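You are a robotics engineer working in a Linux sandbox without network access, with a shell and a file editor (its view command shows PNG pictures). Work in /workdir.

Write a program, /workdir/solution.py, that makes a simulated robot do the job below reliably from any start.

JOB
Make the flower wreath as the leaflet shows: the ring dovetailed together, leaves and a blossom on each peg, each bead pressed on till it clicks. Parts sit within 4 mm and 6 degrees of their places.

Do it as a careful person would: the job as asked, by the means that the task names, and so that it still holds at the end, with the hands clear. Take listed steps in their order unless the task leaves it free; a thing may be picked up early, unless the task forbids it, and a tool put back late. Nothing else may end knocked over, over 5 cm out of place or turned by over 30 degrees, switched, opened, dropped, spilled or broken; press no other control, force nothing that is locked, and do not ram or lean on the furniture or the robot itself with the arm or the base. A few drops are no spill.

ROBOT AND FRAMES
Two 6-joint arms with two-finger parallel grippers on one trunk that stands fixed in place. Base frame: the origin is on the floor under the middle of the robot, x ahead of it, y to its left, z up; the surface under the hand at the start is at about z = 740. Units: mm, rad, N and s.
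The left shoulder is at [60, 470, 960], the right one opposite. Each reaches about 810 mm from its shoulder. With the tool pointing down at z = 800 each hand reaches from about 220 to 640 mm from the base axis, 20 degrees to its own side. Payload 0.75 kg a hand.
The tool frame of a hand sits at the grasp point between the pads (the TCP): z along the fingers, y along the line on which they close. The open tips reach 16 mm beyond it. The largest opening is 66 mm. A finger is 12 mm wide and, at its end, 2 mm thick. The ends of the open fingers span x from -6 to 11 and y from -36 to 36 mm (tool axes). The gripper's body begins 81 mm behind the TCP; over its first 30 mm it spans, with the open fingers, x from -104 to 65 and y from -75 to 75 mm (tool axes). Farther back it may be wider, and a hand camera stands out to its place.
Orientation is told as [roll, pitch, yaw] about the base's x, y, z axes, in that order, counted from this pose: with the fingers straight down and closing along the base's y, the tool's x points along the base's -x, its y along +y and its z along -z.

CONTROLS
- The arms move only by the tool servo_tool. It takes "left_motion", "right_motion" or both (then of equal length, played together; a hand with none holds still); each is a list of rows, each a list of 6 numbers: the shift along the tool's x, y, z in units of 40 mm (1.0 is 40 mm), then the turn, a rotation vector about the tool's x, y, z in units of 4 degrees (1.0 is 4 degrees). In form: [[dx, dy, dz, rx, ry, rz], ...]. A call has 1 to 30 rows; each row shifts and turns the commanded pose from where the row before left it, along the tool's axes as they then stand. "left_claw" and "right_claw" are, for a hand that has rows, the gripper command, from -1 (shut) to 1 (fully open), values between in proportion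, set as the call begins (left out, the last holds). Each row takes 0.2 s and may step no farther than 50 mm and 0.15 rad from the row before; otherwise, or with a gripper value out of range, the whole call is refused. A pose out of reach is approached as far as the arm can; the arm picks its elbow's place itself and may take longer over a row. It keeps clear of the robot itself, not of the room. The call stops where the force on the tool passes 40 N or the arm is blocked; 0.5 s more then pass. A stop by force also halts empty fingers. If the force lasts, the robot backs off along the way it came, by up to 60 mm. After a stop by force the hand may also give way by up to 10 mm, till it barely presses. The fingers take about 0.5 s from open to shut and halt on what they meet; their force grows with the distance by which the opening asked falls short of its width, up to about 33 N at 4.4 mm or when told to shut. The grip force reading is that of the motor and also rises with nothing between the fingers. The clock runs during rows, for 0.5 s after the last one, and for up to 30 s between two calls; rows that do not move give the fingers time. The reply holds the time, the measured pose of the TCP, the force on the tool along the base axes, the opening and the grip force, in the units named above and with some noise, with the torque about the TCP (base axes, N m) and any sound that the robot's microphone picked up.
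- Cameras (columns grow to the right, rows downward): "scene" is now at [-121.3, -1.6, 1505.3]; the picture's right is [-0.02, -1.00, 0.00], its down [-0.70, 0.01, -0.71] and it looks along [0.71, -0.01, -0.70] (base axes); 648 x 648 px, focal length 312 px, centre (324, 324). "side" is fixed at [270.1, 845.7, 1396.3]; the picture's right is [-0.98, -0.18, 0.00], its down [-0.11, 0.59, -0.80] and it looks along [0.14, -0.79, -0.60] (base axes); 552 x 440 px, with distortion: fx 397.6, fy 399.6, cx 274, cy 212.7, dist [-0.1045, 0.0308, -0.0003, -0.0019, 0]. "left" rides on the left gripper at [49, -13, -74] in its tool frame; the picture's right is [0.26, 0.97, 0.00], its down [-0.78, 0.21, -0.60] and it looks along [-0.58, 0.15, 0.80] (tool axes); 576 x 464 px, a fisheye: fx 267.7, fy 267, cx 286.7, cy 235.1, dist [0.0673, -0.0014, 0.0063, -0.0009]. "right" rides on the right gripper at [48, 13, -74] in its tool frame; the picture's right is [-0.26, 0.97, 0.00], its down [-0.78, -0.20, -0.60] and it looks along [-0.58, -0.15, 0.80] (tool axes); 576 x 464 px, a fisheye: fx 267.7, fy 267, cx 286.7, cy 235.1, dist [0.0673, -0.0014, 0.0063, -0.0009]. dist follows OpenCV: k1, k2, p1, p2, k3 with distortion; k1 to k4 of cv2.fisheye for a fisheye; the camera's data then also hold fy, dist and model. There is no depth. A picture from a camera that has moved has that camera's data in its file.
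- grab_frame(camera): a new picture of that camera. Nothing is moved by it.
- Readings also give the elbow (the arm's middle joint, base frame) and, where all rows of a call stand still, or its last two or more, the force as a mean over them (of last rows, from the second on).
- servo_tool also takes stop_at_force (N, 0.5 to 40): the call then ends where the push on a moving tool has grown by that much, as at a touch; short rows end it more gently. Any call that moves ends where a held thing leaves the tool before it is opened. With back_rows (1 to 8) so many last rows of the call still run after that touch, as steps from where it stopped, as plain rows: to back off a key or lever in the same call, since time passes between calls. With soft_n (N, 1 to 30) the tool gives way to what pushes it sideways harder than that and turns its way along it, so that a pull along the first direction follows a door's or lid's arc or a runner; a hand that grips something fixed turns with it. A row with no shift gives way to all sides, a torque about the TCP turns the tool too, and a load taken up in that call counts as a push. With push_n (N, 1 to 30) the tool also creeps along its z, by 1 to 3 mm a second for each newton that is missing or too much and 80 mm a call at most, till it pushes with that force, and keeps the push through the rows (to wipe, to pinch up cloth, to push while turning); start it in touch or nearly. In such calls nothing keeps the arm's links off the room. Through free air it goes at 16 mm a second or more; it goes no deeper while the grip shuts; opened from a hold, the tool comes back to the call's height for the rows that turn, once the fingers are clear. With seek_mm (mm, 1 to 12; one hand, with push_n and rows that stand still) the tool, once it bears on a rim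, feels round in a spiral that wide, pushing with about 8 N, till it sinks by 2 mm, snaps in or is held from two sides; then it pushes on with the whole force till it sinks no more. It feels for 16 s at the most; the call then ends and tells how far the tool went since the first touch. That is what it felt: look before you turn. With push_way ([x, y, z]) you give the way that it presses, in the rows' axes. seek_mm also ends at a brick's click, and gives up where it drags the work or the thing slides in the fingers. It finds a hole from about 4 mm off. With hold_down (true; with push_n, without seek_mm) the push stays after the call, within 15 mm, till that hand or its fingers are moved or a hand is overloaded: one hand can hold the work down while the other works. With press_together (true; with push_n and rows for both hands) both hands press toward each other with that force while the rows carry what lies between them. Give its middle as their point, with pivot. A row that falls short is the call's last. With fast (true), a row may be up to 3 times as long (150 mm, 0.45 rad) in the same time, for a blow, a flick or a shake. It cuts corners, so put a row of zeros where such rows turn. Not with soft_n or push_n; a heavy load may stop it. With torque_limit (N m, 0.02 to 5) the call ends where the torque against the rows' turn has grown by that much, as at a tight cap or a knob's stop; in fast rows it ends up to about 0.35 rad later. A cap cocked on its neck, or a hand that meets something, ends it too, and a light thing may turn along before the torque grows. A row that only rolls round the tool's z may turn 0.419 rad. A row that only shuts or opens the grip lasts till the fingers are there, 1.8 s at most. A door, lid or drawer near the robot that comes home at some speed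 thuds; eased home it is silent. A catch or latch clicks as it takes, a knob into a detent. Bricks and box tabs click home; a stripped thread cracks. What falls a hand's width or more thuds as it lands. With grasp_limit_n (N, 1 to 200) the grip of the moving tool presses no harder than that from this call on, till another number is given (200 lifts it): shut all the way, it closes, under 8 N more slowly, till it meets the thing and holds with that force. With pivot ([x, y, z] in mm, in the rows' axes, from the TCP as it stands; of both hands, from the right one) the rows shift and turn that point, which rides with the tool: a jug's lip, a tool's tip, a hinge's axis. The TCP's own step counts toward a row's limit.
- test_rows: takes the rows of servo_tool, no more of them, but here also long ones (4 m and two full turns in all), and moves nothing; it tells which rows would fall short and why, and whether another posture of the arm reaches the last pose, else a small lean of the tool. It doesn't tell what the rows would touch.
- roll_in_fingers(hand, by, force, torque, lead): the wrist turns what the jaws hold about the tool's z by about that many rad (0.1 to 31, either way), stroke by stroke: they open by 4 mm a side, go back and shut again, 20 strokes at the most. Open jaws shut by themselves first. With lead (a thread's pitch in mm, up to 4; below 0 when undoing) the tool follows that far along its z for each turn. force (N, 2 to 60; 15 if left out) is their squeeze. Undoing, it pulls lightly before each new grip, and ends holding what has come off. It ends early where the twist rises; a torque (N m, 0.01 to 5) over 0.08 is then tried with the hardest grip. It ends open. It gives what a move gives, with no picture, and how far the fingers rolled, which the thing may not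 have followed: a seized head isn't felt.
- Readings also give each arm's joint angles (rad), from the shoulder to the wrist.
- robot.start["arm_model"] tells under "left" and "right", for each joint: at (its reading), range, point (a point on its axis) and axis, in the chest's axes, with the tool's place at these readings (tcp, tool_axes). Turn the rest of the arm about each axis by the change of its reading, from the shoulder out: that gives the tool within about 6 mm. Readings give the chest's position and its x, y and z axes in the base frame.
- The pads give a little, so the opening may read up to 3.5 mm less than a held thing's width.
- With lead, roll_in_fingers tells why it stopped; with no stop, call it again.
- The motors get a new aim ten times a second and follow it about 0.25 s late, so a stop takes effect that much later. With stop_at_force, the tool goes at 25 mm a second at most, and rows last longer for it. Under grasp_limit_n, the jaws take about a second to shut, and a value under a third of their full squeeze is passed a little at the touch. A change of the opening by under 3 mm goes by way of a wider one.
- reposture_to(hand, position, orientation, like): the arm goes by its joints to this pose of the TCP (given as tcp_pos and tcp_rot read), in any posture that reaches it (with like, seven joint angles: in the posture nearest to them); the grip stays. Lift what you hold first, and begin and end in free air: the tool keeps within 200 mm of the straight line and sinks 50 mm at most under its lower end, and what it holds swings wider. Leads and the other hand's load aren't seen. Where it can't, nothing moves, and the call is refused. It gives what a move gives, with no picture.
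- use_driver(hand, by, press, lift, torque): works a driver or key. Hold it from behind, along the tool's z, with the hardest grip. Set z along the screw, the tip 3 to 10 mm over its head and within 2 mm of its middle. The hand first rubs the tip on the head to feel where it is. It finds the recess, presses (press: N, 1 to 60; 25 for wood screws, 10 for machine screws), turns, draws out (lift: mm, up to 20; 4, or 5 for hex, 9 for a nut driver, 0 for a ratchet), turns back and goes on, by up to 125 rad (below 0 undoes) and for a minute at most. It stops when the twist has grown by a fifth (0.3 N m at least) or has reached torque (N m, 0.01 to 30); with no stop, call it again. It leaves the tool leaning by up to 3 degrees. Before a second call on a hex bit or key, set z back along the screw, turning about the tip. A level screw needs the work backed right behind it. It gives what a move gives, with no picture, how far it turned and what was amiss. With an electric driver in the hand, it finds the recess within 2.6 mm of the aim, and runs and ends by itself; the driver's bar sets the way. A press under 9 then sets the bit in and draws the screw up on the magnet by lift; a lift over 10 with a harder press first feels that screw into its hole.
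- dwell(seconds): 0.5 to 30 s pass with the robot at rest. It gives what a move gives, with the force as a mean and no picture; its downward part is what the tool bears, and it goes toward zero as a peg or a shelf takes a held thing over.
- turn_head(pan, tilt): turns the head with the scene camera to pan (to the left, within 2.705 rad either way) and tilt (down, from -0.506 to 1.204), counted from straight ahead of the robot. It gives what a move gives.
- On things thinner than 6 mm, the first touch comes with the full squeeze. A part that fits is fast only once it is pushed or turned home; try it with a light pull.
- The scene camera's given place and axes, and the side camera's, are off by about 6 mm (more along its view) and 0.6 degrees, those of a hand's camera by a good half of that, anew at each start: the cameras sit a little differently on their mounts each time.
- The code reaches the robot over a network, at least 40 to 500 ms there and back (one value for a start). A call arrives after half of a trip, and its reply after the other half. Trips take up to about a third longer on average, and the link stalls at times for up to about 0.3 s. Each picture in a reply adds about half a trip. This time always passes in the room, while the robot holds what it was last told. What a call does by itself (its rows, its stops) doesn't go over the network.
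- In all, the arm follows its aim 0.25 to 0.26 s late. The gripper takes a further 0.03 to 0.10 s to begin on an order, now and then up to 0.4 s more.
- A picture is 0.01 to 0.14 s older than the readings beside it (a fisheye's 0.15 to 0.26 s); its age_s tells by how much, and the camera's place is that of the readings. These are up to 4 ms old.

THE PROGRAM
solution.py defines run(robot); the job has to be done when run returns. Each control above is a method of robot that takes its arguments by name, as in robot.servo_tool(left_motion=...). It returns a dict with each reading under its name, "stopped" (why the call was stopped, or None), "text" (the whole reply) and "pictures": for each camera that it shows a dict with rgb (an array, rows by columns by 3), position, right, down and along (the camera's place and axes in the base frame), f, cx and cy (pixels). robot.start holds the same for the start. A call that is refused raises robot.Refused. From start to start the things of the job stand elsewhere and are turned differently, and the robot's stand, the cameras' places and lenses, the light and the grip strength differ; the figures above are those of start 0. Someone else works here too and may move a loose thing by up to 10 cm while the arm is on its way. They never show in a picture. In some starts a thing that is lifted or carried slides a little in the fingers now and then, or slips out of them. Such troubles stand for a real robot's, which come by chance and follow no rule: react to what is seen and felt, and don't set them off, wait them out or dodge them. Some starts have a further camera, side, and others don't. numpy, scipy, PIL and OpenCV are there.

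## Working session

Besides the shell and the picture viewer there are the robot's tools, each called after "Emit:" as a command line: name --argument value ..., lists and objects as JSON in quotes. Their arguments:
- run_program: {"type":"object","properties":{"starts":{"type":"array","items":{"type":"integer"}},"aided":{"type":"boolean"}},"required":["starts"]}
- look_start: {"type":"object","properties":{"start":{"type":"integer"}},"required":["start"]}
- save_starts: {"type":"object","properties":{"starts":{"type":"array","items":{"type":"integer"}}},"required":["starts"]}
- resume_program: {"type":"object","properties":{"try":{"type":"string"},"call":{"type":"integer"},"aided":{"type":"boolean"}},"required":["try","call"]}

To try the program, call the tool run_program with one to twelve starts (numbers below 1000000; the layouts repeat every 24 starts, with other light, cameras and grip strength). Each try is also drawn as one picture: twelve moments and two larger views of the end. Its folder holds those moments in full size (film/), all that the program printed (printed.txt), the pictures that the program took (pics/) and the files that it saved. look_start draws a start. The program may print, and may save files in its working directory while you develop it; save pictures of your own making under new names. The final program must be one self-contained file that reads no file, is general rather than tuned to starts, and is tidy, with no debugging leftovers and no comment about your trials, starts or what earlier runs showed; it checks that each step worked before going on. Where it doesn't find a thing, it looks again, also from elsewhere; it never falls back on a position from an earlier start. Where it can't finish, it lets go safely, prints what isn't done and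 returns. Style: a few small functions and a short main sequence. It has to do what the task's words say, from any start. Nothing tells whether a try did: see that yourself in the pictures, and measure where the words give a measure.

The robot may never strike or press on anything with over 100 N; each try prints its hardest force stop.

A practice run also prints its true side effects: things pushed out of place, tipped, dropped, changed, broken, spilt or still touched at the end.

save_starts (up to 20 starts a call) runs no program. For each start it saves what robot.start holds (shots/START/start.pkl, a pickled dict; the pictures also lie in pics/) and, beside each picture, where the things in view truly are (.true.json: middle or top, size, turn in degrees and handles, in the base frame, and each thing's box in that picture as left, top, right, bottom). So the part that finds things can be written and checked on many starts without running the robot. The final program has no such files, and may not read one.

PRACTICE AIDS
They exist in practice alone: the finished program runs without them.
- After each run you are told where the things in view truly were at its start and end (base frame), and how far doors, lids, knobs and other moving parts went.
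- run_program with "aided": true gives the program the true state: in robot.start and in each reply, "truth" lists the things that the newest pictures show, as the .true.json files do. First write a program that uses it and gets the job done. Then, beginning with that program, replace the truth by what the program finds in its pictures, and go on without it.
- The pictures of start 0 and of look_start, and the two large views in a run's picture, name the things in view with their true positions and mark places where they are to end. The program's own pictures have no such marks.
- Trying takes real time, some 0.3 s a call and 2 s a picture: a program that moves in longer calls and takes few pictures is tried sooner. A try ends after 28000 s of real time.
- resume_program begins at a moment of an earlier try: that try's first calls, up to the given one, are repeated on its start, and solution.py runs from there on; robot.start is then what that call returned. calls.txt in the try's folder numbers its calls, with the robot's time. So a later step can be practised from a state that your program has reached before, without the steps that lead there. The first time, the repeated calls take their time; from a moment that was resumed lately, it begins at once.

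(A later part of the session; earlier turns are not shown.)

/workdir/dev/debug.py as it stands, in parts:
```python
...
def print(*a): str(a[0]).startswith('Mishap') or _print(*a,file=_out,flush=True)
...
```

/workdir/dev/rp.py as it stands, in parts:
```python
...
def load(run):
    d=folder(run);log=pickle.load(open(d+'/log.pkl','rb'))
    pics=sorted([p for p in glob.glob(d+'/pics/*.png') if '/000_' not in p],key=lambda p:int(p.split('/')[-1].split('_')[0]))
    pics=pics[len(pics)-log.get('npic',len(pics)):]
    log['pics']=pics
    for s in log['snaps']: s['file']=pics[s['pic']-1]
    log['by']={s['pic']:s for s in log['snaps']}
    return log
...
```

```bash
cd /workdir && cat src/g_skills.py
```

```text
# ----------------------------------------------------------------------------- handling

CARRY_HEIGHT = TABLE + 62
ORIGIN = np.zeros((1, 3))

# A segment's dovetail or peg for the held thing. seat(height) is the thing's pose when its points are that
# far over their places, entry the height at which they go in, and tolerance how well they must be aimed.
Fitting = collections.namedtuple("Fitting", "segment seat points entry tolerance")


def headroom(world, arm, hand):
    """How far hand and load are above the height at which they pass over everything."""
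    points = hand_points(60)
    if arm.held:
        points = np.vstack([points, apply(arm.held.T, at_height(arm.held.solids[0].rim, 0))])
    points = apply(hand, points)
    room = (points[:, 2] - CARRY_HEIGHT).min()
    for leaflet in world.of_kind("leaflet"):
        local = apply(inv(leaflet.T), points)
        room = min(room, (2 * local[:, 2] - 30 + 4 * np.maximum(0, abs(local[:, 1]) - 235)).min())
    return room


def travel(world, arm, hand, opening=None):
    """Goes up, over everything, and down to this pose or as near over it as is safe."""
    lack = -headroom(world, arm, arm.hand())
    start = arm.joints_for(raised(arm.hand(), max(0, lack)))
    end = np.clip(arm.joints_for(raised(hand, max(0, -headroom(world, arm, hand)))), LOWEST - SPARE, HIGHEST + SPARE)
    path = list(np.linspace(arm.q, start, 2 + int(lack / 20))[1:]) if lack > 5 else []
    for q in np.linspace(start, end, 2 + int(norm((end - start) * (14, 12, 10, 6, 8, 8))))[1:]:
        for _ in range(2):
            q[1] += min(0, headroom(world, arm, arm.hand(q))) / norm(chain(q)[:2, 3])
        path.append(q)
    arm.follow(path, opening, rest=3)


def park(world, arm):
    """Takes the arm out to its own side, clear of the other arm and of the head's view."""
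    if not arm.parked:
        hand = pose((330, 620 * arm.sign, 990)) @ DOWN
        if arm.hand()[2, 3] < 950:
            travel(world, arm, hand, 66)
        arm.reposture(arm.joints_for(hand))
        arm.parked = True


def make_way(world, arm):
    for other in world.arms:
        if other is not arm:
            park(world, other)


def viewpoint(arm, at, distance, heading):
    """A hand pose that shows the point well, turned as near to the heading as the arm allows."""
    turns = list(itertools.product(np.arange(-pi, pi, pi / 12), (-0.6, -0.3, 0, 0.3, 0.6, 0.9)))
    hands = np.array([pose(at, (heading + yaw) * UP) @ about("y", lean) for yaw, lean in turns])
    hands = hands @ DOWN @ pose((0.25 * distance - 20, 0, -distance))
    costs = arm.strain(hands) + [abs(yaw) + abs(lean - 0.15) + 8 * max(0, -lean) for yaw, lean in turns]
    if np.isfinite(costs.min()):
        return hands[costs.argmin()]
    return viewpoint(arm, 0.9 * at + 0.1 * np.array([450, 350 * arm.sign, TABLE]), distance, heading)


def inspect(world, at, distance, heading=0.0, arm=None):
    """Brings the camera of this arm, or else of the nearer one, over a point. Gives that arm."""
    arm = arm or min(world.arms, key=lambda arm: norm(at - arm.shoulder[:3, 3]) + 100 * arm.parked)
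    make_way(world, arm)
    travel(world, arm, viewpoint(arm, at, distance, heading), 66)
    return arm


def get_bearings(world, arm):
    """Looks over the arm's side of the table, which also shows the errors of its readings."""
    mat, tray = world.of_kind("mat")[0], max(world.of_kind("tray"), key=lambda tray: arm.sign * tray.at[1])
    for heading in (0, 0.6, -0.6):
        inspect(world, apply(tray.T, (-20, -110 * arm.sign, 10)), 210, heading, arm)
        if world.anchor(arm):
            break
    else:
        raise Trouble(f"the {arm.side} camera shows nothing known")
    for board, at, heading in ((tray, (-60, 110), 1.5), (tray, (110, 100), 0.3), (tray, (110, -90), -1.5),
                               (mat, (90, 40), -0.7), (mat, (-70, 30), -2)):
        world.look(inspect(world, apply(board.T, (at[0], at[1] * arm.sign, 10)), 120, heading * arm.sign, arm))


def offset(T, goal, points=ORIGIN):
    """How far these points of a body at T lie beside and above their places at the goal."""
    off = apply(T, points) - apply(goal, points)
    return norm(off[:, :2], axis=1).max(), off[:, 2].mean()


def line_up(arm, hand, tolerance, points=ORIGIN, free=True):
    """Comes down toward the pose in small steps, until the points are within the tolerance sideways."""
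    lead = np.zeros(3)
    for turn in range(9):
        beside, above = offset(arm.hand(), hand, points)
        if beside < tolerance * (1 + turn / 12) and -1.5 < above < 2.5:
            break
        if turn > 1 or turn and not free:
            lead += 0.5 * (apply(hand, points) - apply(arm.hand(), points)).mean(0).clip(-2, 2) * (1, 1, 0)
        arm.glide(pose(lead) @ raised(hand, 0.4 * above if above > -1.5 else 2), pace=6, rest=1, free=free)
    return pose(lead)


def sink(arm, hand, slack=0.6, press=3):
    """Lowers the hand to the pose, aiming up to press mm deeper if it stays short. Gives the height left."""
    for extra in np.arange(0, press + 0.1, 1.5):
        arm.glide(raised(hand, -extra), pace=8, free=False)
        if offset(arm.hand(), hand)[1] < slack:
            break
    return offset(arm.hand(), hand)[1]


def grasp(world, move):
    """Closes the fingers on the thing. For felt that lies flat, they first go down to the ground."""
    _, arm, thing, hold, width, _ = move
    if not np.isfinite(move.cost):
        raise Trouble(f"no hand can get at a {thing.kind}")
    planned, gape = thing.T @ hold, width + 2 * FINGER_GAP

    def confirm():
        world.expect(arm, thing)
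        if norm(step_to(planned, thing.T @ hold) * np.repeat([1, max(thing.size, 20)], 3)) > 8:
            raise Trouble(f"the {thing.kind} lies otherwise than planned")

    make_way(world, arm)
    travel(world, arm, planned, 66)
    confirm()
    arm.glide(raised(thing.T @ hold, 20), opening=max(gape, 40))
    confirm()
    arm.glide(raised(thing.T @ hold, 12), opening=gape, rest=0)
    line_up(arm, raised(thing.T @ hold, 6), 1.5)
    thin = thing.kind in SYMMETRY and thing.at[2] < world.ground(thing.at[None])[0] + 3
    if sink(arm, thing.T @ hold, -1.5 if thin else 0.6) < 2.5:
        arm.grip(0)
        if 0.65 * width - 2.5 < arm.opening < width + 4:
            return world.attach(thing, arm)
        arm.grip(gape)
    world.shake([thing], SHOVE / 10)
    raise Trouble(f"the grasp of the {thing.kind} failed")


def handle(world, move, put, *place, lift=25):
    """Takes hold of a thing and puts it in a place. It counts against the thing if that does not go through."""
    move.thing.failures += 1
    grasp(world, move)
    if lift:
        move.arm.glide(raised(move.arm.hand(), lift), pace=8, rest=0)
    put(world, move.arm, *place)
    move.thing.failures -= 1


def let_go(world, arm, goal):
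    """Opens the fingers a little, draws the hand up and looks how the thing has come to rest."""
    thing = arm.held
    world.jolt()
    world.detach(arm)
    world.shake([thing], spread(1.5, 2, 3, 3))
    arm.grip(arm.opening + 2 * FINGER_GAP + 2)
    arm.glide(raised(arm.hand(), 30), pace=10, rest=0)
    arm.glide(raised(arm.hand(), 20), opening=66)
    world.expect(arm, thing)
    if thing.kind != "bead" and abs(thing.at[2] - goal[2, 3]) < 2.2 and tilt_of(thing.T) < 0.04:
        world.level(thing, goal[2, 3])


def hover(world, arm, fitting, ahead=0.0):
    """Carries the held thing to a little over the fitting.

    It measures on the way, first from so many mm farther toward the camera's side.
    """
    thing, (segment, seat, points, entry, _) = arm.held, fitting
    hand = aim(arm, seat(entry + 9), points)
    travel(world, arm, pose(ahead * hand[:3, 0] * (1, 1, 0)) @ hand)
    world.shake([thing], spread(0.5, 0.5, 1, 1))
    seen = world.expect(arm, thing)
    if not arm.reaches(aim(arm, seat(0), points)):
        raise Trouble(f"the {thing.kind} is held so that its place is out of reach")
    arm.glide(aim(arm, seat(entry + 9), points))
    if (seen | world.look(arm, thing)).isdisjoint(world.wreath.values()):
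        world.miss(segment)


def set_down(world, arm, goal):
    """Puts the held thing on a free spot."""
    thing, planned = arm.held, goal @ inv(arm.held.T)
    travel(world, arm, planned)
    world.look(arm, thing)
    hand = goal @ inv(thing.T) if arm.reaches(goal @ inv(thing.T)) else planned
    arm.glide(raised(hand, 12), rest=0)
    line_up(arm, raised(hand, 5), 2.5)
    sink(arm, hand, 1)
    let_go(world, arm, goal)


def lay_down(world, move):
    handle(world, move, set_down, move.goal)


def aim(arm, goal, points):
    """The hand's pose that brings the held thing to the goal. To spare the arm it may lean about these points."""
    swings, middle = np.arange(-0.1, 0.105, 0.01), apply(arm.held.T, points).mean(0)
    hands = goal @ inv(arm.held.T) @ np.array([pose(middle, (0, swing, 0)) for swing in swings]) @ pose(-middle)
    return hands[np.argmin(arm.strain(hands).clip(0, 25) + (swings / 0.03) ** 2)]


def rise(arm, hand, points):
    """Lifts the hand off what it touches, up to about this pose."""
    for extra in (1, 3, 5):
        arm.glide(raised(hand, extra), free=False)
        if offset(arm.hand(), hand, points)[1] > -1.5:
            break


def peck(world, arm, fitting, dither, hinges):
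    """One try at getting the held thing into the fitting, while it stays in the hinges. A miss is lifted clear."""
    (segment, seat, points, entry, tolerance), thing = fitting, arm.held

    def look():
        for hinge in hinges:
            world.drag(arm, hinge.segment, segment)
        world.look(arm, thing)

    lead = line_up(arm, dither @ aim(arm, seat(entry + 3), points), tolerance, apply(thing.T, points), not hinges)
    for depth, lead in ((3.5, lead @ dither), (5, pose())):
        sink(arm, lead @ aim(arm, seat(entry - depth), points), 1.3, 1.5)
        world.jolt()
        look()
        if engaged(thing, fitting):
            return
        beside, above = offset(thing.pose, seat(0), points)
        if above > entry - 0.8 or beside > 4:
            break
    rise(arm, aim(arm, seat(entry + 4.5), points), apply(thing.T, points))
    look()


def engaged(thing, fitting):
    beside, above = offset(thing.pose, fitting.seat(0), fitting.points)
    return thing.clicked or above < fitting.entry - 2.2 and beside < 4


def engage(world, arm, fittings):
    """Gets the held thing into all of the fittings, trying round about their measured places."""
    thing, tries = arm.held, [0] * len(fittings)
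    while not all(made := [engaged(thing, fitting) for fitting in fittings]):
        j = made.index(False)
        _, seat, points, entry, tolerance = fittings[j]
        if tries[j] == 10 or not arm.reaches(aim(arm, seat(entry), points)):
            world.lost |= {segment for segment in world.ring().values() if norm(segment.at - thing.at) < 120}
            raise Trouble(f"the {thing.kind} does not go in")
        dither = polar(tolerance * np.sqrt(max(0, tries[j] - 1) / 2), 2.4 * tries[j])
        peck(world, arm, fittings[j], pose((*dither, 0)), list(itertools.compress(fittings, made)))
        tries[j] += 1


def dovetail(world, arm, k):
    """Drops a segment into the joints of its neighbours.

    The joint behind the fingers comes first. It serves as a hinge while the one before the camera is made.
    """
    thing, ring = arm.held, world.ring()
    ahead = {way: apply(thing.T, joint(way))[:, 0].mean() for way in (-1, 1) if (k + way) % 6 in ring}

    def seat(way, height):
        hinged = apply(thing.pose, joint(-way))[:, 2].mean() < MAT + 6.8
        other_end = height if len(ahead) == 1 else min(2, height) if hinged else height + 6.5
        asked, middle = flat(ring[(k + way) % 6].T @ round_ring(-way * pi / 3), MAT + height), joint(way).mean(0)
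        return asked @ pose(middle, (way * (height - other_end) / RING, 0, 0)) @ pose(-middle)

    fittings = [Fitting(ring[(k + way) % 6], functools.partial(seat, way), joint(way), 9, 0.5)
                for way in sorted(ahead, key=ahead.get)]
    hover(world, arm, fittings[0], np.clip(max(ahead.values()) - 15, 0, 30))
    engage(world, arm, fittings)
    sink(arm, aim(arm, gap_in(ring, k), ORIGIN), 1.5)
    let_go(world, arm, gap_in(ring, k))


def thread(world, arm, k, spin):
    """Slips a leaf spray, a blossom or a bead over peg number k."""
    segment, entry = world.ring()[k], PEG_TOP - 1 - spin[2, 3] - arm.held.solids[0].low
    peg = Fitting(segment, lambda height: flat(segment.T, MAT + height) @ spin, ORIGIN, entry, 0.9)
    hover(world, arm, peg)
    engage(world, arm, [peg])
    settle(world, arm, k)


def settle(world, arm, k):
    """Takes the held thing down its peg. Felt is let go before the finger tips touch what lies below."""
    thing, below = arm.held, world.stack(k)[-1]
    seats = seat_of(world.ring(), thing.kind, k) @ spins(thing.kind)
    seat = seats[np.argmax(seats[:, :3, 0] @ thing.pose[:3, 0])]
    hand = aim(arm, seat, ORIGIN)
    if thing.kind == "bead":
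        sink(arm, hand, press=0)
        press_home(world, arm)
    else:
        tips = apply(hand, np.vstack(both_fingers(TIP, arm.opening)))[:, 2].min()
        hand = raised(hand, max(1, below.at[2] + below.solids[0].high + 1.2 - tips))
        lead = line_up(arm, raised(hand, 3), 0.8, thing.T[None, :3, 3], free=False) if offset(arm.hand(), hand)[1] > 3 else pose()
        sink(arm, lead @ hand, 1.5, 1.5)
    let_go(world, arm, seat)


def press_home(world, arm):
    """Bears down on the held bead, harder and harder, until it clicks."""
    start, lead = arm.joints_for(raised(arm.hand(), -2)), arm.lead_per_newton()
    for force in range(3, 22, 3):
        arm.follow([start + (force - 1.5) * lead, start + force * lead], free=False)
        if arm.held.clicked:
            break
    arm.follow([arm.q], free=False)
    world.jolt()
    if not arm.held.clicked:
        raise Trouble("the bead does not click")
```

```bash
cd /workdir && cat src/d_arms.py
```

```text
# --------------------------------------------------------------------------------- arms

UPPER_ARM, FOREARM, WRIST = np.array([59.55, 0, 300]), 300, 199.75
STRAIGHT = np.arctan2(UPPER_ARM[0], UPPER_ARM[2])
DOWN = np.diag([-1.0, 1, -1, 1])
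TIPS = pose((4.3, 0, 15.55))
LOWEST, HIGHEST = np.array([(-1.5, -0.8, 0.42, -2.9, 0.35, -2.9), (1.5, 1.19, 2.7, 2.9, 2.1, 2.9)])
SPARE = np.array([0.3, 0.03, 0.12, 0.13, 0.08, 0.13])
STIFFNESS = np.array([43, 265, 227, 78, 37, 10]) * 1e3  # N mm per rad
HOUSING_ENDS, BODY_FRONT = np.array([(-112, -28, -115), (-112, 28, -115), (75, 0, -90)]), 200


class Trouble(Exception):
    """A step did not work out."""


def chain(q):
    """The tool's pose, seen from the shoulder, at these joint angles."""
    return (about("z", q[0]) @ about("y", q[1]) @ pose(UPPER_ARM, (0, q[2], 0)) @ about("z", q[3])
            @ pose(FOREARM * UP, (0, q[4], 0)) @ pose(WRIST * UP, q[5] * UP))


def unchain(T):
    """The joint angles for one pose of the tool or for many."""
    x, y, z = (T[..., :3, 3] - WRIST * T[..., :3, 2]).T
    upper = norm(UPPER_ARM)
    bend = np.arccos(np.clip((x * x + y * y + z * z - upper ** 2 - FOREARM ** 2) / (2 * upper * FOREARM), -1, 1))
    swing = np.arctan2(y, x)
    lean = np.arctan2(np.hypot(x, y), z) - np.arctan2(FOREARM * np.sin(bend), upper + FOREARM * np.cos(bend))
    along = at_height(polar(np.sin(lean + bend), swing), 0) + np.multiply.outer(np.cos(lean + bend), UP)
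    across = at_height(polar(1, swing + pi / 2), 0)
    R = np.stack([np.cross(across, along), across, along], -2) @ T[..., :3, :3]
    return np.stack([swing, lean - STRAIGHT, bend + STRAIGHT, np.arctan2(R[..., 1, 2], R[..., 0, 2]),
                     tilt_of(R), np.arctan2(R[..., 2, 1], -R[..., 2, 0])], -1)


def loads(q):
    """The part of its greatest load that each joint bears."""
    _, shoulder, elbow, roll, wrist, _ = q.T
    out, up = np.sin(shoulder + elbow), np.cos(shoulder + elbow)
    return np.stack([0 * out, np.sin(shoulder + STRAIGHT), out, out * np.sin(roll) * np.sin(wrist),
                     out * np.cos(roll) * np.cos(wrist) + up * np.sin(wrist), 0 * out], -1)


def friction(q):
    """By how much the command leads each joint when that turns backward, and when forward."""
    middle = np.array([0, -16 - 16 * loads(q)[1], -4, -0.5, 0, 0])
    play = np.array([2.9, 16 + 5 * loads(q)[1], 6, 2.3, 3.7, 3.4])
    return np.array([middle - play, middle + play]) / 1000


def both_fingers(points, opening):
    return [(points + (0, opening / 2, 0)) * (1, side, 1) for side in (1, -1)]


class Head:
    """The scene camera and the errors of its given pose."""

    def __init__(self, robot, belief):
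        self.robot, self.errors, self.cast, self.read = robot, np.zeros(6), np.zeros(2), None
        belief.add(self, spread(6, 10, 0.7, 0.7))

    def correct(self, change):
        self.errors += change

    def eye(self):
        return stepped(self.read, self.errors)

    def slopes(self):
        return np.eye(6)

    def view(self):
        picture = self.robot.grab_frame(camera="scene")["pictures"]["scene"]
        self.read = camera_pose(picture)
        return View(picture, self.eye(), self.cast)


class Arm:
    """An arm with its camera. The hand's frame lies between the finger tips.

    The errors are six each of: joint offsets, sag, base pose, hand pose, and a rest that
    changes with the posture.
    """
    REST = spread(0.9, 0.9, 0.25, 0.25)
    DOUBT = np.diag(np.r_[[0.06 ** 2] * 6, [0.02 ** 2] * 6, np.diag(spread(5, 5, 0.5, 0.5)),
                          np.diag(spread(1.5, 1.5, 0.4, 0.4)), np.diag(REST)])

    def __init__(self, robot, belief, side):
        self.robot, self.belief, self.side, self.sign = robot, belief, side, 1 if side == "left" else -1
        self.shoulder = pose((60, 470 * self.sign, 960))
        self.errors, self.cast, self.held, self.parked = np.zeros(30), np.zeros(2), None, False
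        belief.add(self, self.DOUBT)
        tool, picture = self.tool_in(robot.start), robot.start["pictures"][side]
        self.mount = self.given_mount = inv(tool @ TIPS) @ camera_pose(picture)
        self.q = self.command = unchain(inv(self.shoulder) @ tool)
        self.trim, self.opening, self.mounts = np.zeros((2, 6)), robot.start[side + "_gripper_width"], []
        self.find_fingers(View(picture, self.eye(), self.cast))

    def call(self, control, **arguments):
        """Calls a control of the robot, and listens for a held bead snapping on or popping off."""
        try:
            reply = getattr(self.robot, control)(**arguments)
        except self.robot.Refused as refusal:
            raise Trouble(f"the {self.side} arm refuses: {refusal}") from None
        for sound in re.findall("snap|click|pop", reply["text"].partition("heard:")[2]):
            if self.held and self.held.kind == "bead":
                self.held.clicked = sound != "pop"
        return reply

    def correct(self, change):
        self.errors += change

    def hand(self, q=None, errors=None):
        """The hand's true pose at these joint readings."""
        q = self.q if q is None else q
        offset, sag, base, tool, rest = (self.errors if errors is None else errors).reshape(5, 6)
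        return stepped(stepped(self.shoulder, base) @ chain(q + offset + sag * loads(q)) @ TIPS, tool + rest)

    def joints_for(self, hands):
        offset, sag, base, tool, rest = self.errors.reshape(5, 6)
        q = unchain(inv(stepped(self.shoulder, base)) @ hands @ inv(stepped(TIPS, tool + rest))) - offset
        return q - sag * loads(q - sag * loads(q))

    def strain(self, hands):
        """How awkward these poses are for the arm; infinite where it does not reach."""
        q = self.joints_for(hands)
        q[:, 2] += min(0, self.errors[2] + self.errors[8] + 0.05)
        room = np.minimum(q - LOWEST, HIGHEST - q)
        nearness = np.exp(-room.clip(0) / (0.1, 0.05, 0.3, 0.15, 0.15, 0.15))
        front = pose((350, 0, MAT)) @ DOWN
        as_read = self.shoulder @ chain(self.joints_for(front)) @ TIPS @ inv(front)
        clear = apply(as_read @ hands, HOUSING_ENDS)[..., 0].min(1) > BODY_FRONT
        return np.where(clear & (room.min(1) > 0), nearness @ (1, 2, 5, 1, 2, 1), np.inf)

    def reaches(self, hand):
        q = self.joints_for(hand)
        return (q > LOWEST - SPARE).all() and (q < HIGHEST + SPARE).all()

    def eye(self):
        return self.hand() @ self.mount

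    def slopes(self):
        """The camera's step for a unit of each error."""
        hand = self.hand()
        steps = [step_to(hand, self.hand(errors=self.errors + change)) for change in 1e-3 * np.eye(30)]
        return adjoint(inv(self.mount)) @ np.transpose(steps) * 1e3

    def learn_hand(self, step, covariance):
        """The hand truly lies about this step from where it is thought to be."""
        weight = inv(covariance)
        self.belief.learn(self.belief.rows((self, adjoint(self.mount) @ self.slopes())), weight, weight @ step)

    def tool_in(self, reply):
        roll, pitch, yaw = reply[self.side + "_tcp_rot"]
        return pose(reply[self.side + "_tcp_pos"], yaw * UP) @ about("y", pitch) @ about("x", roll) @ DOWN

    def note(self, tool):
        """Takes in a new reading of the tool's pose."""
        q = unchain(inv(self.shoulder) @ tool)
        kept = np.exp(-norm(q - self.q) / 0.8)
        self.errors[24:] *= kept
        self.belief.fade(self.span[24:], kept, self.REST)
        self.q = q

    def view(self):
        return View(self.call("grab_frame", camera=self.side)["pictures"][self.side], self.eye(), self.cast)

    def hide_hand(self, view):
        view.blind[int(0.86 * len(view.blind)):] = 1
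        for points in both_fingers(FINGER, self.opening) + both_fingers(KNUCKLE, self.opening):
            between = np.vstack([np.linspace(a, b, 6) for a, b in itertools.combinations(points, 2)])
            hull = cv2.convexHull(np.int32(view.pixels(between, self.hand())))
            cv2.fillPoly(view.blind, [hull], 1)
            cv2.polylines(view.blind, [hull], True, 1, 5)

    def find_fingers(self, view):
        """Measures how the camera sits on the hand, from both finger tips. Two pictures have to agree."""
        tips, hand = [Lump(points, "black") for points in both_fingers(TIP, self.opening)], view.T @ inv(self.given_mount)
        prior = adjoint(self.mount) @ spread(3, 6, 0.35, 0.35) @ adjoint(self.mount).T
        guesses = [hand @ pose((x, y, 0)) for x in range(-12, 13, 3) for y in range(-12, 13, 3)]
        for _ in range(2):
            fit = best_fit(view, tips, hand, prior, (), guesses)
            if not fit.hits:
                return False
            guesses = [pose(far * unit(apply(fit.T, tip.points[0]) - view.T[:3, 3])) @ fit.T
                       for tip in tips for far in range(-18, 19, 3)]
        if any(Fit(view, [tip], fit.T, prior / 1e4).share < 0.4 for tip in tips):
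            return False
        mount = inv(fit.T) @ view.T
        agreed = any(norm(step_to(mount, other)[:3]) < 0.7 for other in self.mounts)
        self.mounts.append(mount)
        self.mount = mount if agreed else self.mount
        return agreed

    def reposture(self, q):
        """Goes by the joints through free air. The commanded pose is known afresh after that."""
        tool = self.shoulder @ chain(q)
        R = tool @ DOWN
        angles = [np.arctan2(R[2, 1], R[2, 2]), -np.arcsin(R[2, 0]), yaw_of(R)]
        like = np.insert(q * (-self.sign, 1, 1, -self.sign, 1, -self.sign), 2, 0)
        self.call("reposture_to", hand=self.side, position=tool[:3, 3].tolist(),
                  orientation=np.array(angles).tolist(), like=like.tolist())
        self.command = q
        self.send([q])

    def send(self, commands, opening=None):
        """Plays these commanded joint angles, one a row."""
        claw = {} if opening is None else {self.side + "_claw": float(np.clip(opening / 33 - 1, -1, 1))}
        self.parked = False
        for first in range(0, len(commands), 30):
            poses = [chain(q) for q in [self.command, *commands[first:first + 30]]]
            rows = [step_to(a, b) / np.repeat([40, radians(4)], 3) for a, b in zip(poses, poses[1:])]
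            reply = self.call("servo_tool", **{self.side + "_motion": np.array(rows).tolist()}, **claw)
            self.command, self.opening = commands[:first + 30][-1], reply[self.side + "_gripper_width"]
            self.note(self.tool_in(reply))
            if reply["stopped"] or "out of reach" in reply["text"]:
                self.command = self.q
                raise Trouble(f"the {self.side} arm stopped: {reply['stopped'] or 'out of reach'}")

    def follow(self, path, opening=None, rest=2, free=True):
        """Goes through these joint readings, with the command ahead of each joint by its friction.

        What a move through free air falls short by goes into the friction's trim.
        """
        rows, reached = [self.command], self.q
        for q in np.clip(path, LOWEST - SPARE, HIGHEST + SPARE):
            backward, forward = friction(q) + self.trim
            way = np.tanh((q - reached) / 0.0007)
            command = q + (forward + backward + way * (forward - backward)) / 2
            step = step_to(chain(rows[-1]), chain(command))
            count = 1 + int(max(norm(step[:3]) / 45, norm(step[3:]) / 0.135))
            rows.extend(np.linspace(rows[-1], command, count + 1)[1:])
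            reached = np.clip(reached, command - forward, command - backward)
        self.send(rows[1:] + rows[-1:] * rest, opening)
        if free:
            self.trim += (0.15 + np.outer((-0.05, 0.05), way)) * (abs(way) > 0.9) * np.clip(q - self.q, -0.006, 0.006)
            self.trim -= 0.02 * (self.trim - self.trim.mean(0))

    def glide(self, hand, pace=15, **options):
        """Moves the hand in a straight line, by pace mm a row."""
        start = self.hand()
        step = step_to(start, hand)
        shares = np.linspace(0, 1, 2 + int(max(norm(step[:3]), 200 * norm(step[3:])) / pace))[1:]
        self.follow([self.joints_for(stepped(start, step * share)) for share in shares], **options)

    def lead_per_newton(self):
        """How far each joint's command must lead for the hand to press straight down with 1 N."""
        levers = [self.hand(self.q + change)[2, 3] - self.hand()[2, 3] for change in 1e-3 * np.eye(6)]
        return -1e3 * np.array(levers) / STIFFNESS

    def grip(self, opening):
        """Moves the fingers alone."""
        self.send([self.command] * 3, opening)
```

```bash
cd /workdir && cat dev/debug.py dev/lg.sh dev/rp.py; cat dev/sub.py
```

```text
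import pickle as _pk, time as _time, traceback as _tb, zlib as _zl
np.set_printoptions(precision=1,suppress=True,linewidth=200)
_G=dict(clock=0,pic=0,calls=0,truth=None,snaps=[],moves=[],fits=[],world=None)
_out=open('log.txt','w');_print=print
def print(*a): str(a[0]).startswith('Mishap') or _print(*a,file=_out,flush=True)
def _say(*a): print('%4.0f'%_G['clock'],*a)
def _f(T): return '(%.1f %.1f %.1f y%.1f t%.1f)'%(*T[:3,3],np.degrees(yaw_of(T)),np.degrees(tilt_of(T)))
def _s(s): return '[%.1f %.1f %.1f|%.1f %.1f %.1f]'%(*s[:3],*np.degrees(s[3:]))
def _name(t):
    w=_G['world'];return t.kind[:2]+str((w.of_kind(t.kind)+[t]).index(t))
class _Robot:
    def __init__(s,r): s.r=r;s.start=r.start;s.Refused=r.Refused
    def __getattr__(s,n):
        def call(**k):
            o=getattr(s.r,n)(**k);_G['calls']+=1;_G['clock']=o.get('clock',_G['clock']);_G['truth']=o.get('truth');_G['reply']=o
            if n=='grab_frame': _G['pic']+=1;_G['meta']={a:b for a,b in o['pictures'][k['camera']].items() if a!='rgb'}
            if _G['clock']>_CAP: raise RuntimeError('time cap')
            if o.get('stopped'): _say('STOPPED',o['stopped'])
            for l in o['text'].split('\n'):
                if (n!='grab_frame' or 'heard' in l) and not l.startswith(('left_','right_','clock','chest','head pan','left joints allow','right joints allow','stops so far')): _say('TEXT',l[:150])
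            return o
        return call
def _state(w,P=True):
    return dict(P=_zl.compress(np.triu(w.belief.P).tobytes(),1) if P else None,n=len(w.belief.P),things=[(t.kind,t.T.copy(),t.holder.side if t.holder else None,getattr(t,'span',None),g,{k:(v.copy() if k=='misfits' else v) for k,v in vars(t).items() if k not in('T','solids','holder','span','views')}) for g in('boards','parts','fixtures') for t in getattr(w,g)],
        cams=[{k:(v.copy() if hasattr(v,'copy') else v) for k,v in vars(a).items() if k not in('robot','belief','held')} for a in [w.head]+w.arms],middle=getattr(w,'middle',None),extra=dict(wreath={k:_name(t) for k,t in w.wreath.items()}))
def _wrap(owner,name,after=None,before=None):
    g=globals()
    if not owner and name not in g: return
    f=getattr(owner,name) if owner else g[name]
    def h(*a,**k):
        if before: before(*a,**k)
        r=f(*a,**k)
        if after: after(r,*a,**k)
        return r
    if owner: setattr(owner,name,h)
    else: g[name]=h
def _pre_study(w,cam,view,wanted=()): _G['pre']=_state(w);_G['t']=_time.process_time()
def _post_study(seen,w,cam,view,wanted=()):
    _G['snaps'].append(dict(pic=_G['pic'],meta=_G['meta'],cam=getattr(cam,'side','head'),pre=_G['pre'],post=_state(w,False),wanted=[_name(t) for t in wanted],seen=[_name(t) for t in seen],truth=_G['truth'],call=_G['calls']))
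    _say(' look#%d'%_G['pic'],getattr(cam,'side','head')[0],' '.join(sorted(_name(t) for t in seen)),*['MISS '+_name(t) for t in wanted if t not in seen],'%.1fs'%(_time.process_time()-_G['t']))
_wrap(World,'study',_post_study,_pre_study)
_wrap(World,'__init__',lambda r,w,*a:_G.update(world=w))
_wrap(World,'survey',lambda r,w,*a:_say('survey',r and _f(w.boards[0].T)))
_wrap(World,'discover',lambda r,w,*a:r and _G.get('planned') and _say('NEW',*[_name(t)+_f(t.T) for t in r]))
_wrap(None,'gather',lambda r,w,*a:_say('gathered, lacking',w.lacking()),lambda w,*a:_say('GATHER',w.lacking()))
_wrap(None,'strike_off',None,lambda w,t:_say('STRIKE',_name(t),_f(t.T)))
_wrap(World,'unsettle',None,lambda w,t,c:t in w.parts and (c[0,0]>50 or t in w.wreath.values()) and _say('  unsettle',_name(t),'%.0f'%c[0,0]**.5))
_wrap(Arm,'find_fingers',lambda r,a,v:_say('fingers',r,_s(step_to(a.given_mount,(a.mounts or [a.mount])[-1]))))
def _pre_follow(a,path,*x,**k): _G['mv']=dict(side=a.side,q0=a.q.copy(),c0=a.command.copy(),trim=a.trim.copy(),goal=path[-1].copy(),n=len(path),free=k.get('free',True),by=[f.name for f in _tb.extract_stack() if f.name not in('h','glide','_pre_follow')][-2:],t=_G['clock'])
def _post_follow(r,a,*x,**k):
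    if _G.get('press') is not None: _say('  press',a.hand()[:3,3]-_G['press'][:3,3],np.degrees(step_to(_G['press'],a.hand())[3:]),'F',_G['reply'].get(a.side+'_ft_force'),'w',a.opening)
    _G['moves'].append(dict(_G['mv'],q=a.q.copy(),c=a.command.copy(),force=_G['reply'].get(a.side+'_ft_force'),moment=_G['reply'].get(a.side+'_moment')))
_wrap(Arm,'follow',_post_follow,_pre_follow)
_wrap(Arm,'grip',lambda r,a,o:_say(' grip %.1f -> %.1f'%(o,a.opening)))
_wrap(None,'plan_ring',lambda r,w:_G.update(planned=1) or _say('ring',_f(r[0]),r[1],'errors',[np.degrees(a.errors[:6]) for a in w.arms]))
_wrap(None,'grasp',None,lambda w,m:_say('PICK call',_G['calls'],_name(m.thing),m.arm.side,'cost %.1f w%.0f'%(m.cost,m.width),_f(m.thing.T),'lean %.0f'%np.degrees(np.arcsin((m.thing.T@m.grasp)[2,0])),'at',m.grasp[:3,3],'to',_f(m.goal)))
def _pre_line(*a,**k): _G['c']=_G['calls']
_wrap(None,'line_up',lambda r,a,h,t,p=((0,0,0),),*x,**k:_say(' line_up','n',_G['calls']-_G['c'],'off %.2f %.1f'%offset(a.hand(),h,p),r[:2,3]),_pre_line)
_wrap(None,'sink',lambda r,a,h,*x,**k:_say(' sink n',_G['calls']-_G['c'],'off %.2f %.1f'%offset(a.hand(),h)),_pre_line)
_wrap(None,'advance',None,lambda w,kind,k,b:_G.get('step')!=(kind,k) and (_G.update(step=(kind,k)) or _say('STEP',kind,k)))
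_MAXT=8
def _trouble(s,t):
    Exception.__init__(s,t);_say('TROUBLE',t[:110],[f.name for f in _tb.extract_stack() if f.name not in('h','run','attempt','<module>','_trouble','main','_run_module_as_main','_run_code')][-5:]);_G['troubles']=_G.get('troubles',0)+1;_G['eng']=_G['press']=None
    if _G['troubles']>_MAXT: raise RuntimeError('too many troubles')
Trouble.__init__=_trouble
_wrap(None,'engage',lambda *a,**k:(_G.update(eng=None),_say(' ENGAGED')),lambda w,a,fs:_G.update(eng=(a,fs)))
def _post_look(r,w,arm,*x):
    if _G.get('eng') and arm.held:
        a,fs=_G['eng'];_say('   rel',*[_s(np.r_[(apply(D,f.points)-f.points).mean(0),step_to(np.eye(4),D)[3:]]) for f in fs for D in [inv(f.seat(0))@a.held.pose]],'j3 %.2f'%a.q[2])
_wrap(World,'look',_post_look)
def _post_go(r,w,arm,goal):
    t=_G['go'];ring=w.ring();c=[(norm(s[:3]),k,s) for k,g in ring.items() if g is not t for sp in spins(t.kind) for S in ([round_ring(pi/3),round_ring(-pi/3)] if t.kind=='segment' else [SEATS[t.kind]]) for s in [step_to(g.T@S@sp,t.T)] if abs(s[5])<pi/len(spins(t.kind))+.01 and norm(s[:3])<20]
    _say('PUT',_name(t),_f(t.T),*['%d%s'%(k,_s(s)) for _,k,s in c])
_wrap(None,'let_go',_post_go,lambda w,a,g:_G.update(go=a.held,eng=None))
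def _post_bead(r,w,b,c,v): _G.get('planned') and _say(' bead',_name(b),r,_f(b.T),*['%.2f'%(m[0]-m[1:].min()) for m in b.misfits])
_wrap(World,'measure_bead',_post_bead)
def _pre_level(w,t,z,*a):
    if _G.get('planned'): _say(' level',_name(t),'%.1f t%.1f'%(t.at[2]-z,np.degrees(tilt_of(t.T))))
_wrap(World,'level',None,_pre_level)
_wrap(None,'press_home',lambda r,w,a:_G.update(press=None) or _say('PRESSED',a.held.clicked,_f(a.held.pose)),lambda w,a:_G.update(press=a.hand()) or _say('PRESS call',_G['calls'],_f(a.held.pose)))
_wrap(None,'straighten',None,lambda w,t,k:_say('STRAIGHTEN',_name(t)))
_wrap(None,'report',lambda r,w:_say('FINAL',*['%s%d %.1f %.1f %.0f;'%(kind[:2],k,m[0],m[1],np.degrees(m[2])) for (kind,k),t in w.wreath.items() if len(w.ring())>1 for m in [misfit(t,seat_of(w.ring(),kind,k))] if kind!='bead' and (m[0]>1.8 or abs(m[1])>1.8 or m[2]>.04)]))
_CAP=1900
_run=run
def run(robot):
    try: _run(_Robot(robot))
    except Exception: print(_tb.format_exc()[-900 if 'time cap' not in _tb.format_exc() and 'many troub' not in _tb.format_exc() else -20:])
    _say('END calls',_G['calls'],'pics',_G['pic'],'cpu %.0f'%_time.process_time())
    _pk.dump(dict(snaps=_G['snaps'],moves=_G['moves'],npic=_G['pic']),open('log.pkl','wb'))
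#!/bin/bash
# lg.sh RUN START [b|-] [t0] [t1]
f=/workdir/runs/$(printf %03d $1)_start$2/log.txt
g() { sed "s/'_run_module_as_main', //;s/'_run_code', //" $f | awk -v a=${1:-0} -v b=${2:-99999} '($1+0>=a && $1+0<=b) || $1+0==0' | cut -c1-150; }
if [ "$3" = b ]; then g $4 $5 | grep -v "look#[0-9]* [lrh] [a-z0-9 ]* [0-9.]*s$\|line_up\|sink n\|grip \| rel \|STEP\|ENGAGED\| level \|fingers True\|  press \|unsettle"
else g $4 $5 | grep -v "look#[0-9]* [lrh] [a-z0-9 ]* [0-9.]*s$"; fi
"""replay helpers: load(run) ; world(snap,'pre'|'post') -> (world, camera, view)"""
from sol import *
import pickle,glob,zlib,sys,time
np.set_printoptions(precision=2,suppress=True,linewidth=200)
def f(T): return '(%.1f %.1f %.1f y%.1f t%.1f)'%(*T[:3,3],np.degrees(yaw_of(T)),np.degrees(tilt_of(T)))
def s6(s): return '[%.2f %.2f %.2f|%.2f %.2f %.2f]'%(*s[:3],*np.degrees(s[3:]))
def folder(run):
    a,b=run.split('_') if '_' in run else (None,run)
    return sorted(glob.glob('/workdir/runs/%s_start%s'%('%03d'%int(a) if a else '*',b)))[-1]
def load(run):
    d=folder(run);log=pickle.load(open(d+'/log.pkl','rb'))
    pics=sorted([p for p in glob.glob(d+'/pics/*.png') if '/000_' not in p],key=lambda p:int(p.split('/')[-1].split('_')[0]))
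    pics=pics[len(pics)-log.get('npic',len(pics)):]
    log['pics']=pics
    for s in log['snaps']: s['file']=pics[s['pic']-1]
    log['by']={s['pic']:s for s in log['snaps']}
    return log
def name(w,t): return t.kind[:2]+str(w.of_kind(t.kind).index(t))
def thing(w,n): return [t for t in w.boards+w.parts+w.fixtures if name(w,t)==n][0]
def restore(st):
    w=World.__new__(World);w.robot=None;w.wreath={};w.lost=set();w.belief=Belief();w.boards,w.parts,w.fixtures=[],[],[]
    if st['P']:
        P=np.frombuffer(zlib.decompress(st['P'])).reshape(st['n'],st['n']);w.belief.P=P+np.triu(P,1).T
    cams=[]
    for cls,d in zip((Head,Arm,Arm),st['cams']):
        c=cls.__new__(cls);c.__dict__.update({k:(v.copy() if hasattr(v,'copy') else v) for k,v in d.items()});c.belief=w.belief;c.held=None;cams.append(c);w.belief.nodes.append(c)
    w.head,w.arms=cams[0],cams[1:];w.middle=st['middle']
    for kind,T,holder,span,g,*more in st['things']:
        t=Thing(kind,T.copy());getattr(w,g).append(t)
        if more: t.__dict__.update(more[0])
        if span is not None: t.span=span;w.belief.nodes.append(t)
        if holder: t.holder=w.arms[holder=='right'];t.holder.held=t
    for k,v in st.get('extra',{}).items(): setattr(w,k,{a:thing(w,b) for a,b in v.items()})
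    return w
def world(s,which='pre'):
    w=restore(s[which]);cam={'head':w.head,'left':w.arms[0],'right':w.arms[1]}[s['cam']]
    v=View(dict(s['meta'],rgb=cv2.imread(s['file'])[...,::-1]),cam.eye(),cam.cast)
    if cam is not w.head: cam.hide_hand(v)
    return w,cam,v
def draw(w,v,sc=1,crop=None,plain=False,label=''):
    im=np.uint8(v.rgb[...,::-1]);x0,y0=0,0
    if crop: x0,y0,x1,y1=crop;im=im[y0:y1,x0:x1]
    im=cv2.resize(im,None,fx=sc,fy=sc,interpolation=cv2.INTER_CUBIC)
    for t in [] if plain else w.boards+w.parts+w.fixtures:
        T=t.pose
        if (inv(v.T)@T)[2,3]<0: continue
        for so in t.solids:
            p=so.edges(lambda p:v.pixels(p,T),apply(inv(T),v.T[:3,3]))[0]
            if not len(p): continue
            px=v.pixels(p,T)
            for q,ok in zip(px,v.shows(px)):
                c=((q-(x0,y0)+.5)*sc-.5).round().astype(int)
                if ok and 0<=c[0]<im.shape[1] and 0<=c[1]<im.shape[0]: im[c[1]:c[1]+1+(sc>1.4),c[0]:c[0]+1+(sc>1.4)]=(0,0,255) if so.hue else (255,255,0)
        c=(v.pixels(t.at[None])[0]-(x0,y0))*sc
        if abs(c).max()<3000: cv2.putText(im,name(w,t),(int(c[0])+12,int(c[1])-12),0,.4,(255,255,255),1)
    cv2.putText(im,label,(5,18),0,.6,(0,255,255),2)
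    return im
def refilter(log,first,last):
    """runs the filter anew over snaps first..last (no handling in between)"""
    w=restore(log['by'][first]['pre'])
    for n in range(first,last+1):
        if n not in log['by']: continue
        s=log['by'][n];w0,c0,v=world(s);c=([w.head]+w.arms)[([w0.head]+w0.arms).index(c0)]
        c.mount,c.opening,c.cast=c0.mount,c0.opening,c0.cast;c.note(c.shoulder@chain(c0.q));v.T=c.eye()
        seen=w.study(c,v,[thing(w,a) for a in s['wanted']])
        yield n,w,c,v,seen
def sub(f,a,b):
    import glob
    f=glob.glob('/workdir/src/'+f+'*.py')[0] if len(f)==1 else '/workdir/'+f
    s=open(f).read();assert s.count(a)==1,(f,s.count(a),a);open(f,'w').write(s.replace(a,b))
def redef(f,name,new):
    """replaces a def (top level or method) by new text"""
    import glob,ast
    f=glob.glob('/workdir/src/'+f+'*.py')[0];L=open(f).read().split('\n')
    n=[x for x in ast.walk(ast.parse('\n'.join(L))) if isinstance(x,(ast.FunctionDef,ast.ClassDef)) and x.name==name];assert len(n)==1,(name,len(n))
    a,b=n[0].lineno-1,n[0].end_lineno
    if not new.strip():
        while b<len(L) and not L[b].strip(): b+=1
    L[a:b]=new.strip('\n').split('\n') if new.strip() else [];open(f,'w').write('\n'.join(L).rstrip('\n')+'\n')
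```

```bash
cd /workdir && cat > dev/tilts.py <<'EOF'
import pickle,glob,sys
for d in sorted(sum([glob.glob('/workdir/runs/%03d_start*'%int(r)) for r in sys.argv[1:]],[])):
    try: log=pickle.load(open(d+'/log.pkl','rb'))
    except Exception as e: continue
    out={}
    for s in log['snaps']:
        for t in s['truth'] or []:
            if t.get('tilt',0)>35: out.setdefault(t['name'],[]).append((s['pic'],round(t['tilt']),round(t.get('middle',[0,0,0])[2])))
    print(d[-12:],{k:(v[0],v[-1],len(v)) for k,v in out.items()})
EOF
python3 - <<'EOF'
import pickle
log=pickle.load(open('/workdir/runs/021_start14/log.pkl','rb'))
print(log['snaps'][165]['truth'][:4])
EOF
python3 dev/tilts.py 19 20 21
```

```text
[{'name': 'bow segment', 'centre': [544.0, -103.0, 756.0], 'size': [120.0, 70.0, 26.0], 'yaw': -93.0, 'tilt': 0, 'foot_top_z': [743.0, 769.0]}, {'name': 'ring segment', 'centre': [392.0, -167.0, 758.0], 'size': [120.0, 52.0, 30.0], 'yaw': 146.0, 'tilt': 0, 'foot_top_z': [743.0, 773.0]}, {'name': 'leaf spray', 'centre': [392.0, -172.0, 755.0], 'size': [94.0, 44.0, 4.0], 'yaw': -33.0, 'tilt': 0, 'foot_top_z': [753.0, 757.0]}, {'name': 'felt blossom', 'centre': [538.0, -493.0, 763.0], 'size': [53.0, 52.0, 6.0], 'yaw': -67.0, 'tilt': 0, 'foot_top_z': [760.0, 766.0]}]
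s/019_start0 {}
s/019_start1 {}
/019_start10 {}
/019_start13 {}
/019_start19 {}
s/019_start2 {}
/019_start20 {}
/019_start23 {}
s/019_start3 {}
s/019_start4 {}
s/019_start5 {}
s/019_start7 {}
s/020_start0 {}
s/020_start1 {}
/020_start10 {}
/020_start11 {}
s/020_start2 {}
s/020_start3 {}
s/020_start4 {}
s/020_start5 {}
s/020_start6 {}
s/020_start7 {}
s/020_start8 {}
s/020_start9 {'felt blossom': ((125, 180, 0), (187, 180, 0), 63), 'leaf spray': ((178, 37, 0), (178, 37, 0), 1)}
/021_start12 {}
/021_start13 {}
/021_start14 {'felt blossom': ((165, 179, 0), (247, 180, 0), 83)}
/021_start15 {}
/021_start16 {}
/021_start17 {}
/021_start18 {}
/021_start19 {}
/021_start20 {}
/021_start21 {}
/021_start22 {}
/021_start23 {'leaf spray': ((138, 40, 0), (140, 40, 0), 3)}
```

```bash
cd /workdir; grep -n "look#12[0-9] " runs/020_start9/log.txt | head -3; awk '/look#121 /,/look#135 /' runs/020_start9/log.txt | cut -c1-170; echo; awk '/look#161 /,/look#172 /' runs/021_start14/log.txt | cut -c1-170
```

```text
378: 997  look#120 r le0 le1 le2 le3 ma0 pu1 se1 se3 se4 tr1 0.3s
380:1000  look#121 r be1 bl0 bo0 le0 le1 le2 le4 ma0 pu1 se1 se3 se4 0.3s
382:1018  look#122 l be0 be1 bl0 bo0 le0 le1 le4 ma0 pu1 se1 se2 se4 tr0 0.3s
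1000  look#121 r be1 bl0 bo0 le0 le1 le2 le4 ma0 pu1 se1 se3 se4 0.3s
1000 STRIKE se1 (537.5 6.5 742.1 y0.6 t0.8)
1018  look#122 l be0 be1 bl0 bo0 le0 le1 le4 ma0 pu1 se1 se2 se4 tr0 0.3s
1018 STRIKE bo0 (488.9 89.1 742.2 y59.9 t5.0)
1018 STEP bow 0
1018 PICK call 537 le1 right cost 4.1 w44 (536.9 8.3 754.5 y89.6 t0.3) lean 30 at [-25.   -0.    1.2] to (612.0 -400.0 750.0 y-60.0 t0.0)
1039  look#123 r bl0 bo0 le0 le1 le2 le4 ma0 pu1 se1 se2 se3 tr0 0.3s
1042  look#124 r bl0 bo0 le0 le1 le2 le4 ma0 pu1 se1 se2 se3 se4 0.3s
1045  line_up n 1 off 1.09 1.6 [0. 0.]
1048  sink n 2 off 3.76 -6.4
1049  grip 0.0 -> 43.6
1054 STOPPED stopped in row 12 (right hand): the held thing left the tool; the commanded pose is now the measured one
1054 TEXT heard: thud
1054 TEXT stopped in row 12 (right hand): the held thing left the tool; the commanded pose is now the measured one
1054 TROUBLE the right arm stopped: stopped in row 12 (right hand): the held thing left the tool; the commanded pose is now ['lay_down', 'set_down', 'travel', 'follow', '
1056 TEXT heard: thud
1058 GATHER {'leaf'}
1062 NEW le4(464.8 9.3 754.9 y124.6 t0.6)
1062  look#125 r le4 ma0 0.9s
1062 gathered, lacking set()
1062 STEP segment 5
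1062 STEP segment 4
1062 PICK call 558 le1 right cost 2.0 w44 (492.0 -75.1 753.8 y31.9 t0.2) lean -0 at [-27.   0.   0.] to (502.0 -268.0 750.0 y-30.0 t0.0)
1072   unsettle le1 10
1072  look#126 r le1 le4 ma0 tr1 0.6s
1072 TROUBLE the leaf lies otherwise than planned ['advance', 'lay_down', 'pick', 'grasp', 'confirm']
1078 PICK call 564 le1 right cost 1.5 w20 (482.2 -82.5 762.9 y72.3 t9.7) lean 11 at [ 1.4 -0.   0.9] to (524.0 -268.0 750.0 y-30.0 t0.0)
1084  look#127 r le1 le4 ma0 pi0 tr1 0.5s
1086  look#128 r le1 le4 ma0 tr1 0.4s
1092  line_up n 2 off 0.26 0.6 [0. 0.]
1093  sink n 1 off 0.58 0.1
1095  grip 0.0 -> 18.8
1106  look#129 r bl1 le1 ma0 pi0 pu0 tr1 0.1s
1111  line_up n 2 off 0.26 1.2 [0. 0.]
1113  sink n 1 off 0.18 -0.2
1114  grip 29.8 -> 29.8
1118  look#130 r bl1 le1 ma0 pi0 pu0 tr1 0.2s
1118  level le1 -0.1 t0.2
1118 PUT le1 (525.0 -267.4 750.0 y-30.1 t0.0)
1118 PICK call 585 le4 left cost 2.4 w44 (464.2 9.7 754.1 y124.7 t0.7) lean -11 at [26.2  0.   0.5] to (370.0 194.0 750.0 y-120.0 t0.0)
1133  look#131 l le4 ma0 tr0 0.4s
1136  look#132 l le4 ma0 tr0 0.4s
1141  line_up n 2 off 0.95 2.2 [0. 0.]
1144  sink n 2 off 0.72 -0.8
1146  grip 0.0 -> 42.9
1153  look#133 l be0 le4 ma0 tr0 0.2s
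1158  line_up n 2 off 0.58 2.0 [0. 0.]
1162  sink n 3 off 1.00 0.9
1164  grip 53.9 -> 54.7
1168  look#134 l be0 le4 ma0 tr0 0.2s
1168  level le4 0.6 t0.3
1168 PUT le4 (370.9 194.2 750.1 y-120.1 t0.0)
1168 PICK call 611 se3 right cost 21.0 w6 (491.5 -76.5 743.5 y-58.7 t11.6) lean 31 at [ 0.   0.  16.9] to (480.0 -180.0 750.0 y-90.0 t0.0)
1188   unsettle se3 10
1188  look#135 r le1 ma0 pi0 se3 0.5s

1026  look#161 r bl1 pu1 tr1 0.1s
1028  look#162 r bl1 pu1 tr1 0.1s
1031  line_up n 2 off 0.31 1.7 [0. 0.]
1033  sink n 2 off 0.82 0.3
1034 STOPPED stopped in row 1 (right hand): the force on the tool passed its limit at 40 N (the readings are from after the stop); the commanded pose is now the measured 
1034 TEXT stopped in row 1 (right hand): the force on the tool passed its limit at 40 N (the readings are from after the stop); the commanded pose is now the me
1034 TROUBLE the right arm stopped: stopped in row 1 (right hand): the force on the tool passed its limit at 40 N (the read ['advance', 'handle', 'grasp', 'grip', 'send']
1038 PICK call 738 pu0 right cost 1.0 w50 (441.6 -488.0 760.0 y20.8 t0.0) lean 21 at [-2.9 -0.3 -0.4] to (402.5 -1.6 757.0 y-99.9 t0.0)
1048  look#163 r bl1 pi0 pu0 tr1 0.1s
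1050  look#164 r bl1 pi0 pu0 tr1 0.1s
1053  line_up n 2 off 0.50 2.0 [0. 0.]
1055  sink n 2 off 0.97 -0.1
1056  grip 0.0 -> 49.5
1062 STOPPED stopped in row 17 (right hand): the held thing left the tool; the commanded pose is now the measured one
1062 TEXT stopped in row 17 (right hand): the held thing left the tool; the commanded pose is now the measured one
1062 TROUBLE the right arm stopped: stopped in row 17 (right hand): the held thing left the tool; the commanded pose is now ['thread', 'hover', 'travel', 'follow', 'send'
1065 GATHER {'purple'}
1067 NEW pu1(557.2 -377.1 753.7 y2.4 t1.1)
1067  look#165 r bl1 le3 ma0 pi0 pu1 se0 tr1 0.6s
1067 gathered, lacking set()
1067 PICK call 756 pu1 right cost 1.4 w50 (557.2 -377.1 753.7 y2.4 t1.1) lean 12 at [ 1.5  2.1 -0.8] to (402.5 -1.6 757.0 y44.1 t0.0)
1072  look#166 r bl1 le3 ma0 pi0 pu1 se0 tr1 0.2s
1074  look#167 r bl1 pi0 pu1 tr1 0.1s
1077  line_up n 2 off 0.12 2.2 [0. 0.]
1078  sink n 1 off 0.47 -1.2
1080  grip 0.0 -> 50.2
1085  look#168 r be0 bl0 bo0 le0 le1 le2 le4 ma0 pu1 se1 se3 se4 tr0 0.4s
1087  look#169 r bl0 le0 le1 le4 ma0 pu1 se1 se3 se4 tr0 0.4s
1089  line_up n 1 off 0.61 -0.1 [0. 0.]
1090  sink n 1 off 0.32 -1.1
1090  look#170 r le0 le1 le4 ma0 pu1 se1 se3 tr0 0.4s
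1090    rel [0.1 -0.1 10.6|0.1 -0.2 -0.3] j3 1.09
1090  ENGAGED
1092  line_up n 1 off 0.33 0.6 [0. 0.]
1093  sink n 1 off 0.99 -1.8
1094  grip 61.2 -> 61.1
1097  look#171 r be0 bl0 bo0 le0 le1 le2 le4 ma0 pu1 se1 se3 se4 tr0 0.4s
1097 PUT pu1 (401.1 0.4 760.0 y44.5 t0.2) 2[-0.7 -0.1 2.9|-0.0 -0.1 -0.0]
1097 STRAIGHTEN pu1
1097 PICK call 779 pu1 right cost 1.2 w50 (401.1 0.4 760.0 y44.5 t0.2) lean 21 at [ 2.1  1.9 -0.3] to (401.1 0.4 760.0 y116.5 t0.2)
1100  look#172 r be0 bl0 bo0 le0 le1 le2 le4 ma0 pu1 se1 se2 se3 se4 tr0 0.4s
```

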